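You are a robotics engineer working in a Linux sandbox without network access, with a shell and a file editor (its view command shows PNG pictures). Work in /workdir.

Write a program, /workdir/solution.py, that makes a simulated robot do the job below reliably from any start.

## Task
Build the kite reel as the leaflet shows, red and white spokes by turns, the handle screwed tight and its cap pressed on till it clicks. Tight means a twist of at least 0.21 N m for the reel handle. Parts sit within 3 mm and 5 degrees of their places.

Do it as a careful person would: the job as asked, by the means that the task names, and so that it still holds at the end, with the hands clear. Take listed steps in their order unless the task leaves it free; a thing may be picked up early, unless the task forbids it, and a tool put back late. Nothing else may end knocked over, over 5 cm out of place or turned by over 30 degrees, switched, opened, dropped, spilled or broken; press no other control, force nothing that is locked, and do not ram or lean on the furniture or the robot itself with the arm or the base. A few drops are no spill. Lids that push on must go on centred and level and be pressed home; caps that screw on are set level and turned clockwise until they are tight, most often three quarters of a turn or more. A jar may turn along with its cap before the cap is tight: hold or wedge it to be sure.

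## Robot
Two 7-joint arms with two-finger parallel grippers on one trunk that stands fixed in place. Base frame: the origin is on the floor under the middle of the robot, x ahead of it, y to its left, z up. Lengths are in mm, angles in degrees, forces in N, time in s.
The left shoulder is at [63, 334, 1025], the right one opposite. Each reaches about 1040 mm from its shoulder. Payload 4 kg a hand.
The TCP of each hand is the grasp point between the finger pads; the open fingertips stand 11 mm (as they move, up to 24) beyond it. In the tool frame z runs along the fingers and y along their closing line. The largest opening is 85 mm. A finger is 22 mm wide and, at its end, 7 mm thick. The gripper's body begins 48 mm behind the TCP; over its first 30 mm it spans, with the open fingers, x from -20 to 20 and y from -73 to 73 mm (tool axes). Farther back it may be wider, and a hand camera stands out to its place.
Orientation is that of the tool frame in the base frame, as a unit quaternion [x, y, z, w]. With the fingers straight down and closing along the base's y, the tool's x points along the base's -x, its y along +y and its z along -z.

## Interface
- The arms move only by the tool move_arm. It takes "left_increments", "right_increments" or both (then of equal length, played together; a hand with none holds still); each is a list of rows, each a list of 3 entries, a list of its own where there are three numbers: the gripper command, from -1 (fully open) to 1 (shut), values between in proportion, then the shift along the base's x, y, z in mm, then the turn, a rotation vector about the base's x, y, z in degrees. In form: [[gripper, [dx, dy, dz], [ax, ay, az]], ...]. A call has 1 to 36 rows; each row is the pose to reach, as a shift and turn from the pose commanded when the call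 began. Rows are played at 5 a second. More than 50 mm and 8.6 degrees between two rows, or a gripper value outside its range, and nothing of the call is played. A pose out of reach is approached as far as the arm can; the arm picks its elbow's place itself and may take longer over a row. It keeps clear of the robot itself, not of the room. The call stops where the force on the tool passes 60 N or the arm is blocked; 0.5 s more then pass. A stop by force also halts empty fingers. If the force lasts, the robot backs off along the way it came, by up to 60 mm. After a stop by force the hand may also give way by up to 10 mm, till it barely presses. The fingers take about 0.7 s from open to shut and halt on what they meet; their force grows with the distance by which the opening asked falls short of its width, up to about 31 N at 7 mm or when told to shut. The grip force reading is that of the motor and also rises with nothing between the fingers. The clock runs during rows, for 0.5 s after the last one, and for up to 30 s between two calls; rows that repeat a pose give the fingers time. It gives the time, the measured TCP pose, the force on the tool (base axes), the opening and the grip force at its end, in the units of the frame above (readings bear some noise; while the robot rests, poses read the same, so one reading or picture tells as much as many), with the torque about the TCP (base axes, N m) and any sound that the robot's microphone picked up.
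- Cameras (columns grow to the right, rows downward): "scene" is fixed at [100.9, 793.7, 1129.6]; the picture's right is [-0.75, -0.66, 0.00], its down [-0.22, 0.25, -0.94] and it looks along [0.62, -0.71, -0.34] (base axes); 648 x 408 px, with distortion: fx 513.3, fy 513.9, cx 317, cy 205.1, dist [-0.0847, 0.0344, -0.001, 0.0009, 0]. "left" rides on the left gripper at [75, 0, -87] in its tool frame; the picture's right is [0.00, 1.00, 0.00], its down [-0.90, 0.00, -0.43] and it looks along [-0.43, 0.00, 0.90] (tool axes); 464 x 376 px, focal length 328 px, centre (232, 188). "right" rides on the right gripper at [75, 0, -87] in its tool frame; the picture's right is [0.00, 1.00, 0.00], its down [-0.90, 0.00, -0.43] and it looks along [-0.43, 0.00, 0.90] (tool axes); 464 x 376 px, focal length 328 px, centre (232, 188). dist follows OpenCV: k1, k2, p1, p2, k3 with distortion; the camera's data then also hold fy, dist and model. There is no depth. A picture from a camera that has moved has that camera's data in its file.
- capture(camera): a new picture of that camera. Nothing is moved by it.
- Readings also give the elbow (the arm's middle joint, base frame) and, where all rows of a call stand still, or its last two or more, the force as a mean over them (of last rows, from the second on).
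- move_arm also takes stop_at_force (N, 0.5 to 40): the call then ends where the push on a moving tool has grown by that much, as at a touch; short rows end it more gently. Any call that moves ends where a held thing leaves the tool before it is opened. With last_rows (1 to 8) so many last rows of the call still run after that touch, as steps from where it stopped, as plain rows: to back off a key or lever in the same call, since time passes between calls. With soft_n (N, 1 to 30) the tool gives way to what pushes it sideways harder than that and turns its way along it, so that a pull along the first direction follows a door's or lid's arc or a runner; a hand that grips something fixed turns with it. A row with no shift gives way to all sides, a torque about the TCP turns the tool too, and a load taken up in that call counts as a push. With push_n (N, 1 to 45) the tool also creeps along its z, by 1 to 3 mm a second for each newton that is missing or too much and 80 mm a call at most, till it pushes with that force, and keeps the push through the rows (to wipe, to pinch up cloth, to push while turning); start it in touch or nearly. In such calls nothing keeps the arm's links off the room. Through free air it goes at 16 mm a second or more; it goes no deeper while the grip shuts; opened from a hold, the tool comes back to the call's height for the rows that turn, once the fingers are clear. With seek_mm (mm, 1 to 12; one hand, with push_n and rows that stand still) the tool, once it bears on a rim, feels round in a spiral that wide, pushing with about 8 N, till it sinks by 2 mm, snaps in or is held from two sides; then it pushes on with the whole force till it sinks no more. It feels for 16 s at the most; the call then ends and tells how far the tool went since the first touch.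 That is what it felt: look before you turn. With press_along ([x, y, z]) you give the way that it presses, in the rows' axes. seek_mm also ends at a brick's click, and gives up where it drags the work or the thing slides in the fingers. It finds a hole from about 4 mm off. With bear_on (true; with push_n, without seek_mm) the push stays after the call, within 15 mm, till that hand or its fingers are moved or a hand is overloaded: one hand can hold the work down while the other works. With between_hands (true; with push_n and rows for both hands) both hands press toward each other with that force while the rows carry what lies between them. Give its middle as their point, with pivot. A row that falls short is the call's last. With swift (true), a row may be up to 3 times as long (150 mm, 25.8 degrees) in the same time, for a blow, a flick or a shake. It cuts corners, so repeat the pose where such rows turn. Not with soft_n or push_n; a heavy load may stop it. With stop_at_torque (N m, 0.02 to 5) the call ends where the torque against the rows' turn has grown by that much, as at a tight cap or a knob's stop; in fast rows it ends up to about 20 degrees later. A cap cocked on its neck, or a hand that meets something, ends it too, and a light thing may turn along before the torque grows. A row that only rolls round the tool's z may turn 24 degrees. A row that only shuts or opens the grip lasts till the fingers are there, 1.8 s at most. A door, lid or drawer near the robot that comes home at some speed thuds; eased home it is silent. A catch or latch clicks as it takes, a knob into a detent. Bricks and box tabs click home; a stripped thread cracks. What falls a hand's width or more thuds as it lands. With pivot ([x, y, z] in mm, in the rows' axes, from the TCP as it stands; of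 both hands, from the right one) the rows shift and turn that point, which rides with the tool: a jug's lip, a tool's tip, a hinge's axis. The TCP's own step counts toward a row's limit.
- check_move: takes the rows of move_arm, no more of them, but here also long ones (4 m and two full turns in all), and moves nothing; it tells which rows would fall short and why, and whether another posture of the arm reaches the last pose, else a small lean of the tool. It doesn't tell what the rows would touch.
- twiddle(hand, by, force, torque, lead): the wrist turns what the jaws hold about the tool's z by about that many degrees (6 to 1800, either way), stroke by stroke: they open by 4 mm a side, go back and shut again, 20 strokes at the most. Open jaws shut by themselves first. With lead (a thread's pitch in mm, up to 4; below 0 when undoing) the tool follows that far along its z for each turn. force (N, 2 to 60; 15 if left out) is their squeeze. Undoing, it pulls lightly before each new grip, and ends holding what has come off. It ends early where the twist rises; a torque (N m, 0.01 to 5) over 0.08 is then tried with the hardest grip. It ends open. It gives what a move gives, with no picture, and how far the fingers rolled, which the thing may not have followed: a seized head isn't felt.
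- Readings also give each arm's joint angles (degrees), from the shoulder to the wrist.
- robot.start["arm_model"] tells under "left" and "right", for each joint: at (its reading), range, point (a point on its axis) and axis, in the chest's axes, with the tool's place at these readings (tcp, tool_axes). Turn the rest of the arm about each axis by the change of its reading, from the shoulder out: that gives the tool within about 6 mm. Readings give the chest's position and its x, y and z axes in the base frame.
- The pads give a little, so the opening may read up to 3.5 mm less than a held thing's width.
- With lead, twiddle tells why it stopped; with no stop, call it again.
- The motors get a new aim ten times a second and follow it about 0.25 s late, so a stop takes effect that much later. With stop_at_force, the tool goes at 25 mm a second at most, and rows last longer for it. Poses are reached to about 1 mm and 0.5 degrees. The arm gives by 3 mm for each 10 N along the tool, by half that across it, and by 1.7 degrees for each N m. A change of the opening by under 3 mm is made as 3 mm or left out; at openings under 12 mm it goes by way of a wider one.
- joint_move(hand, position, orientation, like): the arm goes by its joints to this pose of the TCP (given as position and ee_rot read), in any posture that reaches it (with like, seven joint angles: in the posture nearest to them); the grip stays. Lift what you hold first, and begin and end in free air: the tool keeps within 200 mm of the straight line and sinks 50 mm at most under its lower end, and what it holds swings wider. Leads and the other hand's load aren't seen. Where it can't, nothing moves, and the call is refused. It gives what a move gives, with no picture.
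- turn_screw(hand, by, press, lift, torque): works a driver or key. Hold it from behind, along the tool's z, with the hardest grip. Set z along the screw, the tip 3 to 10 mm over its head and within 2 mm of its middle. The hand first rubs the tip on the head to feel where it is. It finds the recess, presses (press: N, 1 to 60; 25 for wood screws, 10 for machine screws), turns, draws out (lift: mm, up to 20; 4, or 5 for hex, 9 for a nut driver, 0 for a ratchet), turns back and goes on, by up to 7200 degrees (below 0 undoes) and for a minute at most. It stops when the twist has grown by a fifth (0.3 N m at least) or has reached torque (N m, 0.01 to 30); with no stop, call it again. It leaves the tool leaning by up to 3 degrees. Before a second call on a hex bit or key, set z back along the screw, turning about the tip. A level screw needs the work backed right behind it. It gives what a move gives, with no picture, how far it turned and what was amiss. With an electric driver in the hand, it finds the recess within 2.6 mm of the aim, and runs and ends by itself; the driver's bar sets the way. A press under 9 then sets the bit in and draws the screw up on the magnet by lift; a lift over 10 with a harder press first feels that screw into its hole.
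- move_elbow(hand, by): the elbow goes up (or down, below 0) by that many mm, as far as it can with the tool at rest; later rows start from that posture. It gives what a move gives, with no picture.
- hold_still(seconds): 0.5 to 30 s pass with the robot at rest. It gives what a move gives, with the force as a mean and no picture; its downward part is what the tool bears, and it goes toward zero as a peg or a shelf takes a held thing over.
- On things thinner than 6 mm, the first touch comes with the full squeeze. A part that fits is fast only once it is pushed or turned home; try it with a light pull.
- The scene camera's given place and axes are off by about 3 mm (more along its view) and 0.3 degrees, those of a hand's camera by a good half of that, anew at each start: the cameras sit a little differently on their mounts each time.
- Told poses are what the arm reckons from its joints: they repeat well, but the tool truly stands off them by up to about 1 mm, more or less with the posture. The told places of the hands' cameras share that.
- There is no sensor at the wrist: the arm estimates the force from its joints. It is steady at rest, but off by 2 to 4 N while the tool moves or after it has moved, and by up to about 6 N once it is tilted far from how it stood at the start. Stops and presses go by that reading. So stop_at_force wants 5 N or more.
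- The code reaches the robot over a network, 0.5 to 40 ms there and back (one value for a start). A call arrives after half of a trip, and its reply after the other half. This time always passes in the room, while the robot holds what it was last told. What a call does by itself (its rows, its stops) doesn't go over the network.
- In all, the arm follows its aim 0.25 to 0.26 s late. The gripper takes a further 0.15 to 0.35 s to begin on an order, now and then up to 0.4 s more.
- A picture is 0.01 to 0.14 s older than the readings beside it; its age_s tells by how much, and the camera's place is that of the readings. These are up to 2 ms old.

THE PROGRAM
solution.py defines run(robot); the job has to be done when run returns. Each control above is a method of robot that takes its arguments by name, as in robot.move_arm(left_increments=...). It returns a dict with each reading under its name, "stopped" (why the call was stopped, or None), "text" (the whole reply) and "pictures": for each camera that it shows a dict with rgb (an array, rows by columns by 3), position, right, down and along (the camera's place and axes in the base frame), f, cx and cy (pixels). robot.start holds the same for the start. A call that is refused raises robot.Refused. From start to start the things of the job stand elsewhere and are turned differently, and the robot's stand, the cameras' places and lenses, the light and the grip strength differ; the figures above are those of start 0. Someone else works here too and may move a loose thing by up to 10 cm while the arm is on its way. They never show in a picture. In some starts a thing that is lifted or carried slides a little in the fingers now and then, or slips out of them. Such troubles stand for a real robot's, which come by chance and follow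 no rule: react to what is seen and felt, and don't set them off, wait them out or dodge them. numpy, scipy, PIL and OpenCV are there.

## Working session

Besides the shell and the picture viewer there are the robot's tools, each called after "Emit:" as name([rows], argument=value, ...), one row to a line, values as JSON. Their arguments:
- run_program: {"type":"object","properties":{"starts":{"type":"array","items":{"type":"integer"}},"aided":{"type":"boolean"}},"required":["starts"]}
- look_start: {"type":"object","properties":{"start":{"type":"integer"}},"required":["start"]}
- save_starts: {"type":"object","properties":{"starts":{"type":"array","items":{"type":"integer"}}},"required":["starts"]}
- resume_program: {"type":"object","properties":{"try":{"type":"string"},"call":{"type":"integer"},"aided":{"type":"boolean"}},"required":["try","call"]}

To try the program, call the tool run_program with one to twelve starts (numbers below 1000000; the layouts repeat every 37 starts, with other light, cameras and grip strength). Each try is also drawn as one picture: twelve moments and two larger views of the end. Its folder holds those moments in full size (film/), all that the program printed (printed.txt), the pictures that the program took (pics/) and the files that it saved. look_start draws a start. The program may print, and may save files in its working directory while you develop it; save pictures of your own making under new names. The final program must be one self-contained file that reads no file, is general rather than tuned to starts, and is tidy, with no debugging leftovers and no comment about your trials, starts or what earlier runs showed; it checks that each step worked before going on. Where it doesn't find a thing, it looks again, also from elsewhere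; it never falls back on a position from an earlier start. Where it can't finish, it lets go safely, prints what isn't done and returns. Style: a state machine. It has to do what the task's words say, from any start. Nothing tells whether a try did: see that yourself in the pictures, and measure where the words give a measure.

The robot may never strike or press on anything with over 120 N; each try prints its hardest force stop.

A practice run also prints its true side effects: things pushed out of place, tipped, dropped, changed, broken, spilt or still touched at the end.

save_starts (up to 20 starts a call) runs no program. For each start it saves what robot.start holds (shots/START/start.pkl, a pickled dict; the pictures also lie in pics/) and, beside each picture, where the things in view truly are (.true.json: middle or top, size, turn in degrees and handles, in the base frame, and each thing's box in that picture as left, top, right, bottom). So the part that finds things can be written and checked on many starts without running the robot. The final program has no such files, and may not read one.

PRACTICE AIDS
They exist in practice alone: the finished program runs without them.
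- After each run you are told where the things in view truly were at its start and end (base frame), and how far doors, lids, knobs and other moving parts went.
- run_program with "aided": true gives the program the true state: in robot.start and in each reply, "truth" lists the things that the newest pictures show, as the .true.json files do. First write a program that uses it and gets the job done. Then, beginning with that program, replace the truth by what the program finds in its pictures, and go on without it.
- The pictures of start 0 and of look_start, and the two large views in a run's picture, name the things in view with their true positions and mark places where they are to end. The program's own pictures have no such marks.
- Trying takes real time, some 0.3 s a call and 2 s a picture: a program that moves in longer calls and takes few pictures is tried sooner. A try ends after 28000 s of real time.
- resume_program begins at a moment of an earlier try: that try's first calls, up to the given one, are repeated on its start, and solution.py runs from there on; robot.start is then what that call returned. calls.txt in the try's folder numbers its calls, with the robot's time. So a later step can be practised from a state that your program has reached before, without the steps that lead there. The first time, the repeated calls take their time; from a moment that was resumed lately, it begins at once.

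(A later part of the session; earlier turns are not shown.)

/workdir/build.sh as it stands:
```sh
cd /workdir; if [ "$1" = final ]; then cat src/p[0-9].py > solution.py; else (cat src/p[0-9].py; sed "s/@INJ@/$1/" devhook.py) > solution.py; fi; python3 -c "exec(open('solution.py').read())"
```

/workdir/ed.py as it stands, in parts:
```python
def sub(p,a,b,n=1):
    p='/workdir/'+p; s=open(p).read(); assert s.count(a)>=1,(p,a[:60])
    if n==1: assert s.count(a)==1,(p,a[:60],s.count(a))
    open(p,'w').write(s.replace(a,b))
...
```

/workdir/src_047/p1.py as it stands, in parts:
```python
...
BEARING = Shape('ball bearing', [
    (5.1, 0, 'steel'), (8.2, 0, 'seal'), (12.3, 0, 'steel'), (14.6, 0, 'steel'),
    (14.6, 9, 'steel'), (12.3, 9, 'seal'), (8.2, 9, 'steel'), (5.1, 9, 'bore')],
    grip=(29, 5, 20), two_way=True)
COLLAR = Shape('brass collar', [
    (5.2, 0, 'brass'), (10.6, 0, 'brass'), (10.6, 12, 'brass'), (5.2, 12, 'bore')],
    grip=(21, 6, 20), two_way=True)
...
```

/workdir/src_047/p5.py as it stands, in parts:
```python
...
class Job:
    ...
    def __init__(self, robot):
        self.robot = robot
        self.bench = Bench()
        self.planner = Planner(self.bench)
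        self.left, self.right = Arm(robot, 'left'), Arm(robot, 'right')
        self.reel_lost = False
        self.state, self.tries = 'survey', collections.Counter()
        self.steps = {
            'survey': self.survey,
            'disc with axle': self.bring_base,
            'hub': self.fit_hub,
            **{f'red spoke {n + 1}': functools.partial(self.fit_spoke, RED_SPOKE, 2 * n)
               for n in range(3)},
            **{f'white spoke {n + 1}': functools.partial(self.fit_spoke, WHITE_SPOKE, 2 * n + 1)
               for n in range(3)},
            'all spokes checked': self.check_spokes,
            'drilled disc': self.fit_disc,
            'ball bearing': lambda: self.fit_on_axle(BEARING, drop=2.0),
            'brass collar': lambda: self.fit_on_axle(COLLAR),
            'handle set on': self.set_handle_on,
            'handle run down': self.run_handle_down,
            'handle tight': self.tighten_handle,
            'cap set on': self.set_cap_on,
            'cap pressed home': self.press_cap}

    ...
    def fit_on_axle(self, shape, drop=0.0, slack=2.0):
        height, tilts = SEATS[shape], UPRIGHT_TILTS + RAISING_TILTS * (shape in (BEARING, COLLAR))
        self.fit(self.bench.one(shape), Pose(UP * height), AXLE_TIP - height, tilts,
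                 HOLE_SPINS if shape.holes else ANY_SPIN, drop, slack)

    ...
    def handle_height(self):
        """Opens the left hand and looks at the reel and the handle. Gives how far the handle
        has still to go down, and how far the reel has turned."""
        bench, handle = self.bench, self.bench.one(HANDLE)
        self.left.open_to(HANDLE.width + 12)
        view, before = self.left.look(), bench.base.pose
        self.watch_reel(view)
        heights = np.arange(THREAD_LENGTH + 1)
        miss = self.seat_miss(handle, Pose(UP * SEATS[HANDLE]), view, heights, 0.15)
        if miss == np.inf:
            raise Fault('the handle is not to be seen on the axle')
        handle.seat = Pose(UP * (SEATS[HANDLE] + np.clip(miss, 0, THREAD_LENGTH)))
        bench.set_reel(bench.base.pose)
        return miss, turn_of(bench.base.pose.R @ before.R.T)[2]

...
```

```bash
cd /workdir; cat src/p4.py | sed -n 1,270p
```

```text
# ---------------------------------------------------------------- the arms

class Arm:
    """One arm with its hand, its camera and what it holds."""

    UPPER_ARM, FOREARM, HAND = 421.0, 314.0, 310.0
    OPEN = 85.3

    def __init__(self, robot, side):
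        self.robot, self.side = robot, side
        start = robot.start
        chest = Pose(start['chest position'], np.array(start['chest axes']).T)
        self.shoulder = chest.out(start['arm_model'][side]['point'][1])
        self.senses = np.where(np.arange(7) % 2, 1, 1 if side == 'left' else -1)
        self.mount_error, self.gains = Pose([0, 0, 0]), np.ones(3)
        self.command = -1.0
        self.load = self.hold = None
        self.heard_click = self.by_the_end = False
        self.note(start)

    def note(self, reply):
        def reading(name):
            return np.array(reply[f'{self.side}_{name}'], float)

        self.pose = Pose(reading('position'), Rotation.from_quat(reading('ee_rot')).as_matrix())
        self.gap, self.joints = float(reading('finger_gap')), reading('joint angles') * self.senses
        self.force, self.torque = reading('ft_force'), reading('wrist_torque')
        self.stopped = reply['stopped'] or ''
        self.heard_click |= bool(re.search('heard:.*(snap|click)', reply['text']))
        if self.load is not None:
            self.check_load()

    def check_load(self):
        """It is a fault if the load is gone, or the fingers have closed on its thin end."""
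        thing = self.load
        thing.pose = self.pose * self.hold
        if 'left the tool' in self.stopped or self.gap < 4:
            self.load = None
            thing.lose()
            raise Fault(f'the {thing.shape.name} slipped out of the {self.side} hand')
        if self.gap < thing.shape.width - 4 and not self.by_the_end:
            self.by_the_end = True
            thing.pose = thing.pose.moved(UP * -20)
            self.take(thing)
            raise Fault(f'the {thing.shape.name} has slid to the fingertips')

    def take(self, thing):
        self.load, self.hold = thing, self.pose.inverse() * thing.pose

    def spin_at(self, goal):
        """The spin about the goal's axis that is nearest to the load's own and suits its holes."""
        load = self.load.pose
        spin = bearing_of(goal.R.T @ turn_onto(load.axis, goal.axis) @ load.R[:, 0])
        return spin - wrap(spin, 60) if self.load.shape.holes else spin

    def azimuth(self, point):
        return bearing_of(point - self.shoulder)

    def posture(self, pose):
        """Joint angles for the pose with the elbow up, and the strain that it takes: 0 when
        it is easy, infinite when it is out of reach or needs a straight or flipped wrist."""
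        wrist = pose.p - self.HAND * pose.axis - self.shoulder
        span = np.linalg.norm(wrist)
        a, b, c = self.UPPER_ARM, self.FOREARM, np.clip(span, 200, 734)
        pitch = angle_between(UP, wrist) - np.degrees(np.arccos((a * a + c * c - b * b) / (2 * a * c)))
        elbow = 180 - np.degrees(np.arccos((a * a + b * b - c * c) / (2 * a * b)))
        forearm = turn([0, 0, bearing_of(wrist)]) @ turn([0, pitch + elbow, 0])
        hand = forearm.T @ pose.R @ turn([0, 0, 180])
        swivel, bend = bearing_of(hand[:, 2]), angle_between(hand[:, 2], UP)
        roll = bearing_of((turn([0, -bend, 0]) @ turn([0, 0, -swivel]) @ hand)[:, 0])
        joints = np.array([-bearing_of(wrist), pitch, 0, elbow, swivel, bend, roll])
        across = -np.sign(self.shoulder[1]) * pose.p[1]
        if not (255 < span < 727 and 10 < bend < 110 and abs(swivel) < 120 and abs(roll) < 158
                and across < 260):
            return joints, np.inf
        return joints, (0.15 * max(span - 680, 0) + 0.02 * abs(roll) + 0.1 * max(abs(roll) - 110, 0)
                        + 0.02 * abs(swivel) + 0.1 * max(abs(swivel) - 85, 0)
                        + 0.2 * max(30 - bend, 0))

    def strain(self, *poses):
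        return max(self.posture(pose)[1] for pose in poses)

    def route(self, goal, step):
        """Poses in a straight line to the goal; the wrist rolls the way that its range allows."""
        start = self.pose
        roll = turn_of(start.R.T @ turn_onto(goal.axis, start.axis) @ goal.R)[2]
        if angle_between(start.axis, goal.axis) > 45 or abs(roll) > 45:
            roll = self.posture(goal)[0][6] - self.joints[6]
        swing = turn_of(goal.R @ turn([0, 0, -roll]) @ start.R.T)

        def attitude(share):
            return turn(swing * share) @ start.R @ turn([0, 0, roll * share])

        pace = max(np.linalg.norm(turn_of(attitude(s + 0.01) @ attitude(s).T)) for s in (0, 0.5, 1))
        count = int(max(np.linalg.norm(goal.p - start.p) / step, pace * 100 / 7.5)) + 1
        return [Pose(start.p + (goal.p - start.p) * share, attitude(share))
                for share in np.arange(1, count + 1) / count]

    def rows(self, poses):
        return [[self.command, (pose.p - self.pose.p).tolist(),
                 turn_of(pose.R @ self.pose.R.T).tolist()] for pose in poses]

    def send(self, rows, **options):
        self.note(self.robot.move_arm(**{f'{self.side}_increments': rows}, **options))

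    def reaches(self, poses):
        rows = self.rows(poses[::-1][::len(poses) // 30 + 1][::-1])
        return 'short' not in self.robot.check_move(**{f'{self.side}_increments': rows})['text']

    def play(self, poses):
        """Goes through the poses, which are a row apart, in free air. With a load it goes in
        short calls, as the grip is checked after each."""
        length = 22 if self.load is None else 10
        for call in np.array_split(np.arange(len(poses)), len(poses) // length + 1):
            rows = self.rows([poses[i] for i in call])
            self.send(rows + rows[-1:])
            self.check_arrival(poses[call[-1]])

    def check_arrival(self, goal):
        if (self.stopped or np.linalg.norm(self.pose.p - goal.p) > 8
                or np.linalg.norm(turn_of(self.pose.R @ goal.R.T)) > 5):
            raise Fault(f'the {self.side} arm did not get to {goal.p.round()} {self.stopped}')

    def go(self, goal, step=40.0):
        self.play(self.route(goal, step))

    def swing_to(self, goal):
        """Goes to the goal by the joints, into the posture with the elbow up."""
        self.note(self.robot.joint_move(
            hand=self.side, position=goal.p.tolist(),
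            orientation=Rotation.from_matrix(goal.R).as_quat().tolist(),
            like=(self.posture(goal)[0] * self.senses).tolist()))
        self.check_arrival(goal)

    def aim(self, goal, within=0.35):
        """Corrects what a move has missed sideways."""
        for _ in range(4):
            if (flat_distance(self.pose.p, goal.p) < within and abs(self.pose.p[2] - goal.p[2]) < 2
                    and np.linalg.norm(turn_of(self.pose.R @ goal.R.T)) < within):
                break
            self.go(goal, 10.0)

    def feel_to(self, goal, force=10.0, step=5.0):
        """Moves to the goal, but stops at a touch. Tells whether it touched."""
        poses = self.route(goal, step)
        for call in np.array_split(np.arange(len(poses)), len(poses) // 36 + 1):
            self.send(self.rows([poses[i] for i in call]), stop_at_force=force)
            if self.stopped:
                return True
        self.check_arrival(goal)
        return False

    def rise(self, height):
        """Goes straight up, also out of a touch."""
        steps = np.linspace(0, height, int(height / 15) + 2)[1:]
        self.send([[self.command, [0, 0, z], [0, 0, 0]] for z in [*steps.tolist(), height]])

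    def stay(self, count=2, **options):
        self.send([[self.command, [0, 0, 0], [0, 0, 0]]] * count, **options)

    def open_to(self, gap):
        self.load = None
        self.command = 1 - 2 * min(gap, self.OPEN) / self.OPEN
        self.stay()

    def shut(self):
        self.command = 1.0
        self.stay()

    def roll(self, angle, sink=0.0, step=22.0, **options):
        """Rolls the hand about its own axis; above 0 is clockwise when it points down."""
        count = int(abs(angle) / step) + 1
        self.send([[self.command, [0, 0, -sink * share], (self.pose.axis * angle * share).tolist()]
                   for share in np.arange(1, count + 1) / count], **options)

    def twist(self, angle, step, torque):
        """Rolls clockwise, but stops at this torque. Tells whether it met that."""
        self.roll(angle, step=step, stop_at_torque=torque)
        return 'torque' in self.stopped

    def look(self):
        picture = self.robot.capture(camera=self.side)['pictures'][self.side]
        return View(picture, self.side, self.pose, self.gap, self.mount_error).balance(self.gains)

    def fit_hold(self, view, start, tilt):
        """The load where the view shows it between the pads, near the pose start and turned by
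        no more than about tilt."""
        def place(x, _):
            return view.tool * nudge(x, UP * 12) * view.tool.inverse(), view.camera

        model = Thing(self.load.shape, start)
        for spread, reach in (([3, 0.5, 3, 0.5, tilt, 1], 9.0), ([1, 0.3, 1, 0.3, 0.4 * tilt, 1], 3.0)):
            x = fit_edges([view], [model], [], place, spread, reach)
            model.pose = place(x, view)[0] * model.pose
        return model

    def measure_hold(self, view):
        """Updates how the load sits in the fingers, if it has slid or turned. A turn does not
        show on the cap's round top, and only faintly on a thing that is held from the side.
        Colours are not heeded, as the fingers shade the load."""
        thing = found = self.load
        shape, tool = thing.shape, view.tool
        sideways = angle_between(self.hold.axis, -UP) > 35
        tilts = (0.2,) if shape is CAP else (0.2, 5.0) if sideways else (5.0,)
        best = max(judge([view], thing, [], by_colour=False), 0.14)
        sags = np.arange(0, min(shape.height / 2, 20), 4.0) if best < 0.55 else [0]
        starts = list(itertools.product(sags, [0], tilts))
        if shape.size > 30:
            starts += itertools.product(sags[::2], (12, -12, 24, -24, 36, -36, 48, -48), [5.0])
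        for sag, swing, tilt in starts:
            if swing and best > (0.3 if found is thing else 0.5):
                break
            start = thing.pose.moved(UP * -sag).turned(turn(tool.R[:, 1] * swing), tool.out(UP * 6))
            slid = self.fit_hold(view, start, tilt)
            shift = np.linalg.norm(view.project(slid.skin) - view.project(found.skin), axis=1).mean()
            score = judge([view], slid, [], by_colour=False)
            if shift < 2.0:
                best = max(best, score)
            elif score > max((1.15 if sag else 1.1) * best, 0.45 * bool(swing)):
                best, found = score, slid
        thing.pose = found.pose
        self.take(thing)


# ---------------------------------------------------------------- planning

Grasp = collections.namedtuple('Grasp', 'cost pose grip gap away')


class Planner:
    """Chooses grips and ways that are in reach and clear of the parts. Loads that can slide a
    long way in the fingers are carried higher by that."""

    SAGS = {HANDLE: 14.0, HUB: 8.0}

    def __init__(self, bench):
        self.bench = bench

    def headroom(self, tool, gap):
        """How far the fingertips, and the rest of the hand, are above the ground."""
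        low, high = hand_boxes(gap).transpose(1, 0, 2)[:, :, None]
        corners = np.where(list(itertools.product((0, 1), repeat=3)), high, low)
        corners = tool.out(np.concatenate([corners, corners * [1, -1, 1]], 1))
        above = (corners[..., 2] - self.bench.ground(corners)).min(1)
        return above[0], above[1:].min()

    def room(self, tool, gap, obstacles):
        """How far the hand is from the nearest obstacle."""
        local = tool.into(obstacles)
        near = (local[:, 2] < 50) & (np.abs(local[:, 1]) < 100) & (np.abs(local[:, 0] - 25) < 105)
        return box_distances(local[near], hand_boxes(gap)).min(initial=25.0)

    def grip_on(self, shape, pose, axes, spot, gap):
        """The hand's pose in the part's frame, as deep over the spot as the ground lets it go,
        and how far beyond the TCP that leaves the spot."""
        grip = Pose(spot - shape.grip_depth * axes[:, 2], axes)
        tips, body = np.min([self.headroom(pose * grip, width) for width in (shape.width, gap)], 0)
        back = max(0.9 - tips, 4 - body, 0) / -(pose * grip).axis[2]
        if shape.holes:
            lowest = grip.out([[x, 0, finger_length(shape.width)] for x in (-11, 11)])[:, 2].min()
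            back = max(back, (shape.holes[1] + 1 - lowest) / -axes[2, 2])
        return grip * Pose(-UP * back), shape.grip_depth + back

    def stances(self, thing, awkward):
        """(the thing's pose, yaw) for the sides from which the fingers may close on it."""
        shape = thing.shape
        for pose in [thing.pose] + [thing.pose * shape.flip] * shape.two_way:
            if abs(thing.lean - 90) < 45:
```

```bash
cd /workdir; sed -n 145,215p runs/047_start272/log.txt; grep -h "seat_miss handle" runs/04[3467]_start*/log.txt | awk '{print $4}' | sort -n | awk '{a[int($1*20)/20]++} END{for(k in a) print k, a[k]}' | sort -n
```

```text
== handle tight #391 t=655 real=1748
   #401 follow_reel True 0.90 [647.9 121.8 743.9] -39.5 [647.9 121.8 812.4]
   #411 stay {'push_n': 28.0, 'bear_on': True, 'press_along': [0, 0, -1]} [659.9  40.8 859.6] F [ -7.9 -11.3  27.5]
   #411 hold_reel [659.9  40.8 859.6] F [ -7.9 -11.3  27.5]
   #412 grip_handle J7 -125 grip 43.7
   #413 twist (41, 6.0, 0.29) True J7 -124 T -0.23
   #414 twist (35, 6.0, 0.48) True J7 -121 T -0.34
   #416 follow_reel True 0.84 [649.  123.2 743.7] -39.4 [649.  123.2 812.2]
   #416 seat_miss handle 0.17 -0.3
   #416 handle_height -0.3 0.1 free 0.10 []
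   #420 grip_handle J7 -133 grip 44.3
   #421 twist (41, 6.0, 0.29) True J7 -132 T -0.32
   #422 twist (35, 6.0, 0.48) True J7 -122 T -0.32
   #424 follow_reel True 0.85 [649.7 124.5 743.7] -39.5 [649.7 124.5 812.2]
   #424 seat_miss handle 0.13 inf
handle tight: the handle is not to be seen on the axle
== handle tight #426 t=711 real=1990
   #436 follow_reel True 0.88 [650.  123.9 743.8] -39.6 [650.  123.9 812.3]
   #446 stay {'push_n': 28.0, 'bear_on': True, 'press_along': [0, 0, -1]} [661.3  43.2 859.6] F [-8.1 -8.2 27.2]
   #446 hold_reel [661.3  43.2 859.6] F [-8.1 -8.2 27.2]
   #447 grip_handle J7 -126 grip 43.4
   #448 twist (41, 6.0, 0.29) True J7 -123 T -0.26
   #449 twist (35, 6.0, 0.48) True J7 -120 T -0.33
   #451 follow_reel True 0.84 [651.4 125.5 743.5] -39.7 [651.4 125.5 812. ]
   #451 seat_miss handle 0.14 inf
handle tight: the handle is not to be seen on the axle
== handle tight #453 t=759 real=2126
   #463 follow_reel True 0.89 [651.8 125.3 743.9] -39.7 [651.8 125.3 812.4]
   #473 stay {'push_n': 28.0, 'bear_on': True, 'press_along': [0, 0, -1]} [663.3  44.1 859.8] F [ -5.9 -11.2  27.7]
   #473 hold_reel [663.3  44.1 859.8] F [ -5.9 -11.2  27.7]
   #474 grip_handle J7 -126 grip 44.0
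   #475 twist (41, 6.0, 0.29) True J7 -120 T -0.27
   #476 twist (35, 6.0, 0.48) True J7 -117 T -0.28
   #478 follow_reel True 0.86 [652.1 126.7 743.8] -39.6 [652.1 126.7 812.3]
   #478 seat_miss handle 0.16 -0.2
   #478 handle_height -0.2 0.1 free 0.01 []
   #481 grip_handle J7 -134 grip 44.1
   #482 twist (41, 6.0, 0.29) True J7 -133 T -0.25
   #483 twist (35, 6.0, 0.48) True J7 -132 T -0.26
   #485 follow_reel True 0.87 [652.6 127.5 743.6] -39.7 [652.6 127.5 812.1]
   #485 seat_miss handle 0.17 -0.3
   #485 handle_height -0.3 -0.1 free 0.04 []
== cap set on #490 t=822 real=2321
   #498 study cap [ 515.7 -301.5  752.5]
   #505 pick right cap at [ 515.3 -301.2  769.6] tilt 0 J7 1 gap 32.0 hold [ 0.6  0.  25. ] [ 516.  -301.3  753.1]
   #511 measure_hold judge 0.61 -> 0.61 turn 0.0 hold [ 0.6  0.  25. ] [570.1  -9.1 768.9]
   #515 put_down [570.5  -8.7 769.4] [570.3  -9.2 744. ]
   #515 study cap [570.7  -9.4 752.5]
   #527 pick left cap at [571.3 -10.9 769.8] tilt 0 J7 54 gap 32.0 hold [ 0.3  0.  24.8] [571.4 -11.2 753.5]
   #530 measure_hold judge 0.52 -> 0.52 turn 0.0 hold [ 0.3  0.  24.8] [653.1 127.8 987.6]
   #530 follow_reel True 0.86 [653.4 127.6 743.6] -39.6 [653.4 127.6 812.1]
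   #533 insert depth 1.7 F [-2.2 -3.6 -0.2]
   #536 follow_reel True 0.87 [653.3 127.1 743.8] -39.8 [653.3 127.1 812.3]
   #536 seat_miss cap 0.87 -0.1
== cap pressed home #536 t=900 real=2436
      #543 ['heard: snap']
   #543 stay {'push_n': 22.0} [653.2 127.1 998.8] F [-4.2  0.7 22.1]
   #544 stay {'push_n': 32.0} [653.3 127.  998.7] F [-5.6  1.3 32.4]
   #548 follow_reel True 0.87 [654.  127.2 743.8] -39.7 [654.  127.2 812.3]
   #548 seat_miss cap 0.92 0.3
the kite reel is built
end #550 t=925 real=2482
0 7
0.05 3
0.1 2
0.15 6
0.2 6
0.25 16
0.3 10
0.35 26
0.4 61
0.45 48
0.5 53
0.55 52
0.6 53
0.65 33
0.7 10
0.75 1
0.8 1
```

```bash
cd /workdir; grep -v follow_reel runs/047_start270/log.txt | sed -n '/== ball bearing/,/== handle set on/p' | cut -c1-200 | head -120
```

```text
== ball bearing #239 t=414 real=846
   #246 pick left ball bearing at [601.4 341.7 768.5] tilt 0 J7 -31 gap 29.5 hold [-0.2  0.  24.2] [601.2 341.6 748.8]
      #248 ['heard: thud']
      #248 stopped in row 9 (left hand): the held thing left the tool; the commanded pose is now the measured one
ball bearing: the ball bearing slipped out of the left hand
== ball bearing #249 t=432 real=880
   #254 spot ball bearing [713.3 180.6 742.5]
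   #267 pick left ball bearing at [716.  186.5 770.1] tilt 12 J7 -59 gap 29.5 hold [ 1.5  0.  26.1] [713.  183.8 748.8]
   #272 measure_hold judge 0.77 -> 0.77 turn 0.0 hold [ 1.5 -0.  26.1] [636.9 112.7 897. ]
   #276 insert depth 2.1 F [ 1.6 -1.3  2.1]
   #280 seat_miss ball bearing 0.84 0.6
== brass collar #280 t=482 real=972
   #287 pick left brass collar at [560.6 401.1 770.2] tilt 0 J7 -32 gap 21.6 hold [ 0.6  0.  25.9] [561.1 401.1 750.3]
      #289 stopped in row 5 (left hand): the held thing left the tool; the commanded pose is now the measured one
brass collar: the brass collar slipped out of the left hand
== brass collar #290 t=500 real=1007
   #295 spot brass collar [693.7 336.3 754.6]
   #300 study brass collar [694.1 336.6 754.6]
   #307 pick left brass collar at [697.2 336.4 774.5] tilt 0 J7 -14 gap 20.4 hold [-9.2  0.  19.9] [694.  336.4 754.6]
   #311 measure_hold judge 0.50 -> 0.50 turn 0.0 hold [-9.2  0.  19.9] [570.7 342.6 770. ]
   #315 put_down [570.4 345.8 774.2] [570.3 336.5 754.6]
   #321 study brass collar [570.5 342.3 754.6]
   #329 pick left brass collar at [570.2 355.  770.3] tilt 40 J7 -54 gap 20.4 hold [-3.6  0.  23.6] [570.3 343.  754.7]
      #330 left hand would fall short: row 27, 28, 29 (row 27: joint 6, 7 at its end (1 is at the shoulder); short by 3.0 mm and 65.0 degrees; another posture of the arm reaches the last pose)
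      #333 joint_move
   #336 measure_hold judge 0.27 -> 0.76 turn 0.2 hold [-3.1  0.4 25.6] [635.6 111.5 898.9]
the brass collar stays 4.0 mm too high
   #346 measure_hold judge 0.73 -> 0.73 turn 0.0 hold [-3.1  0.4 25.6] [636.2 112.5 901.3]
   #348 measure_hold judge 0.76 -> 0.76 turn 0.0 hold [-3.1  0.4 25.6] [636.  112.  899.6]
the brass collar stays 4.2 mm too high
   #354 measure_hold judge 0.78 -> 0.78 turn 0.0 hold [-3.1  0.4 25.6] [636.4 112.3 894.4]
   #356 measure_hold judge 0.73 -> 0.73 turn 0.0 hold [-3.1  0.4 25.6] [636.1 112.3 899.3]
   #361 insert depth 4.0 F [-3.4 -0.2 11.3]
   #365 seat_miss brass collar 0.54 -1.1
== handle set on #365 t=628 real=1337
```

```bash
cd /workdir; grep "seat_miss handle 0\.[01]" runs/04[3467]_start*/log.txt; grep -n "def judge" -A45 src/p2.py
```

```text
runs/043_start238/log.txt:   #397 seat_miss handle 0.19 -0.3
runs/043_start242/log.txt:   #337 seat_miss handle 0.05 inf
runs/043_start242/log.txt:   #339 seat_miss handle 0.06 inf
runs/043_start242/log.txt:   #341 seat_miss handle 0.04 inf
runs/043_start242/log.txt:   #343 seat_miss handle 0.06 inf
runs/043_start242/log.txt:   #436 seat_miss handle 0.02 inf
runs/043_start242/log.txt:   #438 seat_miss handle 0.03 inf
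runs/043_start242/log.txt:   #440 seat_miss handle 0.02 inf
runs/043_start242/log.txt:   #442 seat_miss handle 0.03 inf
runs/043_start242/log.txt:   #508 seat_miss handle 0.02 inf
runs/043_start242/log.txt:   #510 seat_miss handle 0.03 inf
runs/047_start272/log.txt:   #389 seat_miss handle 0.15 inf
runs/047_start272/log.txt:   #416 seat_miss handle 0.17 -0.3
runs/047_start272/log.txt:   #424 seat_miss handle 0.13 inf
runs/047_start272/log.txt:   #451 seat_miss handle 0.14 inf
runs/047_start272/log.txt:   #478 seat_miss handle 0.16 -0.2
runs/047_start272/log.txt:   #485 seat_miss handle 0.17 -0.3
runs/047_start273/log.txt:   #441 seat_miss handle 0.16 -0.4
209:def judge(views, thing, others, by_colour=True):
210-    """From 0 to 1: how well the views bear out that the thing is where it is said to be."""
211-    shape = thing.shape
212-    edges, cores, colours = [np.zeros(12)], [np.zeros(4)], {}
213-    for view in views:
214-        points, normals = view.outline(thing, others, holes=False)
215-        if len(points) == 0:
216-            continue
217-        edges.append(view.edge_peaks(view.project(thing.pose.out(points)), normals, 1.5)[1].max(1))
218-        cores.append(edges[-1][np.hypot(points[:, 0], points[:, 1]) < 25])
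219-        towards = unit(thing.pose.into(view.camera.p) - shape.skin)
220-        seen = (shape.skin_normals * towards).sum(1) > 0.35
221-        seen[seen] = view.sees(thing.skin[seen], [thing, *others])
222-        for paint in set(shape.skin_paints[seen]):
223-            cells = view.cells(thing.skin[seen & (shape.skin_paints == paint)])
224-            colours.setdefault(paint, []).extend(likeness(view.rgb[cells], paint))
225-    if not colours:
226-        return 0.0
227-    colour = np.average([np.log(np.mean(c) + 0.1) for c in colours.values()],
228-                        weights=[min(len(c), 30) for c in colours.values()])
229-    edge = 0.7 * np.concatenate(edges).mean() + 0.3 * np.concatenate(cores).mean()
230-    return float(edge * np.exp(by_colour * colour))
231-
232-
233-def stands_out(views, thing, others):
234-    """From 0 to 1: how well a lying thing differs from its surroundings on the weakest of its
235-    four sides. Seams and joints, which are mere lines, do not."""
236-    sides, steps = [], []
237-    for view in views:
238-        points, normals = view.outline(thing, others, holes=False)
239-        if len(points) == 0:
240-            continue
241-        pixels, middle = view.project(thing.pose.out(points)), view.project(thing.middle)
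242-        along = unit(view.project(thing.middle + thing.pose.axis) - middle)
243-        ahead, aside = ((pixels - middle) @ way > 0 for way in (along, along[::-1] * [1, -1]))
244-        sides.extend(np.where(np.abs(normals @ along) > 0.6, ahead, 2 + aside))
245-        logs = np.log(lookup(view.rgb, pixels[:, None] + normals[:, None] * [[-3], [3]]) + 20)
246-        step = ((logs[:, 0] - logs[:, 1]) ** 2).sum(1)
247-        steps.extend(step / (step + 0.2 ** 2))
248-    means = (np.bincount(sides, steps, 4) + 1) / (np.bincount(sides, None, 4) + 2) if sides else [0]
249-    return min(min(means) / 0.55, 1.0)
250-
251-
252-def sweep(view, shape, attitudes, step, level, middle=None, radius=np.inf):
253-    """Scores and poses of the places in the view that look most like the shape resting on this
254-    level in one of these attitudes."""
```

```bash
cd /workdir; python3 - <<'E'
from ed import sub
sub('src/p5.py',"view, heights, 0.15)","view, heights, 0.09)")
sub('src/p5.py',"self.fit_on_axle(BEARING, drop=2.0)","self.fit_on_axle(BEARING, drop=2.0, slack=4.0)")
sub('src/p5.py',"self.fit_on_axle(COLLAR),","self.fit_on_axle(COLLAR, slack=6.0),")
E
diff -r src src_047; sh build.sh; timeout 500 python3 mock.py 3 | tail -5
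```

```text
diff -r src/p5.py src_047/p5.py
43,44c43,44
<             'ball bearing': lambda: self.fit_on_axle(BEARING, drop=2.0, slack=4.0),
<             'brass collar': lambda: self.fit_on_axle(COLLAR, slack=6.0),
---
>             'ball bearing': lambda: self.fit_on_axle(BEARING, drop=2.0),
>             'brass collar': lambda: self.fit_on_axle(COLLAR),
737c737
<         miss = self.seat_miss(handle, Pose(UP * SEATS[HANDLE]), view, heights, 0.09)
---
>         miss = self.seat_miss(handle, Pose(UP * SEATS[HANDLE]), view, heights, 0.15)
the kite reel is built
3 t=474 cpu=13 [638. 120. 744.] l:disc(25) r:handle(28)[ 92. -48.  21.  78.] r>[60. 54. 88. 43.] rhold98[60. 56. 67. 67.] r:cap(0) r>[77. -0. 50. 32.]
```

```bash
cd /workdir; grep -v follow_reel runs/047_start275/log.txt | sed -n '/slipped/,/== all spokes/p' | cut -c1-170 | head -130
```

```text
red spoke 2: the red spoke slipped out of the left hand
== red spoke 2 #104 t=181 real=403
   #106 seat_miss red spoke 0.02 inf
   #108 seat_miss red spoke 0.01 inf
   #113 spot red spoke [655.  241.8 768.4]
   #118 study red spoke [655.2 241.7 768.4]
   #126 pick left red spoke at [666.7 260.6 784. ] tilt 0 J7 -78 gap 17.2 hold [-64.1  -0.   15.4] [655.2 242.1 768.4]
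   #131 measure_hold judge 0.67 -> 0.67 turn 0.0 hold [-64.1   0.   15.4] [730.1 287.5 769.1]
   #135 put_down [730.4 265.6 769.1] [730.1 329.5 752.9]
   #141 study red spoke [730.4 286.9 752.9]
   #149 pick left red spoke at [730.6 316.4 770.8] tilt 28 J7 89 gap 17.2 hold [56.3  0.  49.9] [730.5 285.6 752.9]
      #150 left hand would fall short: row 27, 28 (row 27: joint 4 at its end (1 is at the shoulder); short by 2.0 mm and 336.0 degrees; another posture of the arm reache
      #151 stopped in row 6 (left hand): the held thing left the tool; the commanded pose is now the measured one
red spoke 2: the red spoke slipped out of the left hand
== red spoke 2 #152 t=258 real=558
   #158 spot red spoke [724.  321.2 752.9]
   #163 study red spoke [724.  321.2 752.9]
   #171 pick left red spoke at [721.8 291.7 770.7] tilt 28 J7 -104 gap 17.5 hold [56.9  0.  50.1] [724.2 323.  752.9]
   #175 measure_hold judge 0.35 -> 0.65 turn 0.9 hold [55.5 -1.  51.2] [717.4 273.2 802.9]
   #179 put_down [718.4 294.7 816.9] [718.1 275.3 744. ]
   #187 pick left red spoke at [718.7 277.9 821. ] tilt 0 J7 -9 gap 17.5 hold [-0.3  0.  77.6] [718.3 278.2 785.6]
   #190 measure_hold judge 0.51 -> 0.51 turn 0.0 hold [-0.3  0.  77.6] [638.4 231.3 814.7]
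   #198 insert depth -1.3 F [-0.8 -0.8  1. ]
   #201 seat_miss red spoke 0.72 0.1
== red spoke 3 #201 t=327 real=684
   #210 pick left red spoke at [652.6 544.9 821.1] tilt 0 J7 -24 gap 17.2 hold [-0.4  0.  77.6] [652.2 544.5 785.7]
red spoke 3: the red spoke has slid to the fingertips
   #216 measure_hold judge 0.06 -> 0.61 turn 28.7 hold [-42.7  -1.6 106.1] [563.1 144.  799. ]
== red spoke 3 #216 t=352 real=750
   #220 measure_hold judge 0.28 -> 0.28 turn 0.0 hold [-42.7  -1.6 106.1] [729.9 286.9 802.3]
   #224 put_down [718.8 293.9 849. ] [730.1 287.3 744. ]
   #227 follow red spoke 0.11 [730.9 286.9 786.2]
   #227 spot red spoke [712.7 281.2 752.9]
red spoke 3: the red spoke was not where it had been seen
== red spoke 3 #229 t=376 real=801
   #234 study red spoke [713.8 281.5 752.9]
   #241 pick left red spoke at [734.9 280.6 768.6] tilt 0 J7 -2 gap 17.2 hold [-64.1   0.   16.1] [712.9 281.5 752.9]
   #245 measure_hold judge 0.56 -> 0.56 turn 0.0 hold [-64.1   0.   16.1] [729.5 286.6 769. ]
   #249 put_down [730.3 265.3 768.5] [730.1 329.5 752.9]
   #255 study red spoke [730.5 285.8 752.9]
   #263 pick left red spoke at [730.1 315.3 771.6] tilt 28 J7 100 gap 17.2 hold [56.   0.  50.9] [729.7 284.2 752.9]
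      #264 left hand would fall short: row 27, 28 (row 27: joint 4 at its end (1 is at the shoulder); short by 1.0 mm and 335.0 degrees; another posture of the arm reache
      #268 joint_move
      #269 joint_move
      #270 joint_move
      #271 joint_move
      #272 joint_move
   #275 measure_hold judge 0.49 -> 0.62 turn 0.2 hold [53.1 -0.1 53.9] [731.  283.  803.1]
   #279 put_down [729.9 310.1 816.7] [730.1 287.3 744. ]
   #283 follow red spoke 0.02 [730.3 287.3 786.3]
   #283 spot red spoke [726.8 333.3 749. ]
red spoke 3: the red spoke was not where it had been seen
== red spoke 3 #285 t=467 real=989
   #290 study red spoke [728.6 334.3 752.9]
   #294 follow red spoke 0.02 [728.6 334.3 752.9]
   #294 spot red spoke lost
red spoke 3: the red spoke was not where it had been seen
== red spoke 3 #296 t=486 real=1017
   #302 spot red spoke [757.6 275.5 752.9]
   #307 study red spoke [757.6 275.7 752.9]
   #315 pick left red spoke at [746.4 304.9 771.1] tilt 28 J7 93 gap 18.0 hold [56.7  0.  50.9] [757.3 275.1 752.9]
   #320 measure_hold judge 0.30 -> 0.67 turn 0.4 hold [54.8 -0.8 52.5] [729.8 284.8 803.5]
   #324 put_down [730.1 307.7 817.1] [730.1 287.3 744. ]
   #332 pick left red spoke at [729.8 289.  820. ] tilt 0 J7 2 gap 17.5 hold [ 0.5  0.  76.7] [729.8 289.  785.5]
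   #335 measure_hold judge 0.42 -> 0.42 turn 0.0 hold [ 0.5  0.  76.7] [584.5 136.5 812.7]
   #342 insert depth -0.8 F [-1.2  2.8  0.2]
   #345 seat_miss red spoke 0.75 -0.7
== white spoke 1 #345 t=558 real=1197
   #352 pick left white spoke at [652.8 303.6 820.8] tilt 0 J7 6 gap 18.0 hold [ 0.2  0.  77. ] [652.7 303.5 786.1]
   #355 measure_hold judge 0.38 -> 0.38 turn 0.0 hold [ 0.2  0.  77. ] [691.1 199.3 813.8]
   #359 insert depth -0.5 F [0.1 0.4 2.3]
   #362 seat_miss white spoke 0.88 -0.0
== white spoke 2 #362 t=582 real=1258
   #366 follow white spoke 0.43 [653.2 448.3 786.2]
   #369 follow white spoke 0.50 [652.6 448.  786. ]
   #370 pick left white spoke at [652.6 448.9 821.2] tilt 0 J7 -19 gap 17.2 hold [-0.2  0.  77.5] [652.2 448.4 786. ]
   #374 measure_hold judge 0.24 -> 0.38 turn 0.6 hold [ 0.2  1.1 78.3] [583.5 197.8 812.6]
   #382 insert depth -1.5 F [ 1.2 -0.4 -0.5]
   #385 seat_miss white spoke 0.66 0.1
== white spoke 3 #385 t=614 real=1327
   #388 follow white spoke 0.46 [653.1 496.2 786.3]
   #392 pick left white spoke at [653.  495.6 820.8] tilt 0 J7 11 gap 17.2 hold [-0.2  0.  77. ] [652.9 495.7 786.1]
   #397 measure_hold judge 0.37 -> 0.37 turn 0.0 hold [-0.2  0.  77. ] [638.9 105.8 813.4]
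   #405 insert depth -0.7 F [0.6 0.8 2.7]
   #408 seat_miss white spoke 0.74 -0.6
== all spokes checked #408 t=650 real=1413
```

```bash
cd /workdir; cp -r src src_048; sh build.sh final; cp solution.py final_048.py; wc -l solution.py; grep -n -E "open\(|pickle|truth|import " solution.py; sed -n 1,60p solution.py; python3 -m pyflakes solution.py 2>&1 | head
```

```text
2233 solution.py
7:import collections
8:import functools
9:import itertools
10:import re
12:import cv2
13:import numpy as np
14:from scipy.sparse import csr_matrix
15:from scipy.sparse.csgraph import dijkstra
16:from scipy.spatial import KDTree
17:from scipy.spatial.transform import Rotation
"""Builds the kite reel: hub, spokes, drilled disc, bearing, collar, handle and cap.

Every part is a turned shape that is found and measured by fitting its outline to the
pictures of the hand cameras. The left hand assembles. The right hand passes it what lies
too far off and holds the reel while the handle is tightened. Units: mm, degrees, N.
"""
import collections
import functools
import itertools
import re

import cv2
import numpy as np
from scipy.sparse import csr_matrix
from scipy.sparse.csgraph import dijkstra
from scipy.spatial import KDTree
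from scipy.spatial.transform import Rotation

UP = np.array([0.0, 0.0, 1.0])


# ---------------------------------------------------------------- geometry

def unit(v):
    return v / np.maximum(np.linalg.norm(v, axis=-1, keepdims=True), 1e-9)


def turn(vector):
    """The rotation matrix of a rotation vector."""
    return Rotation.from_rotvec(vector, degrees=True).as_matrix()


OVER = turn([180, 0, 0])


def turn_of(matrix):
    return Rotation.from_matrix(matrix).as_rotvec(degrees=True)


def turn_onto(a, b):
    """The least rotation that takes direction a to direction b."""
    normal = np.cross(a, b)
    if np.linalg.norm(normal) < 1e-9:
        normal = np.cross(a, [0.6, 0.8, 0.0]) * 1e-9
    return turn(unit(normal) * angle_between(a, b))


def angle_between(a, b):
    return np.degrees(np.arctan2(np.linalg.norm(np.cross(a, b)), np.dot(a, b)))


def heading(angle):
    return np.array([np.cos(np.radians(angle)), np.sin(np.radians(angle)), 0.0])


def bearing_of(v):
    return np.degrees(np.arctan2(v[1], v[0]))


def wrap(angle, period=360.0):
python3.13: No module named pyflakes
```

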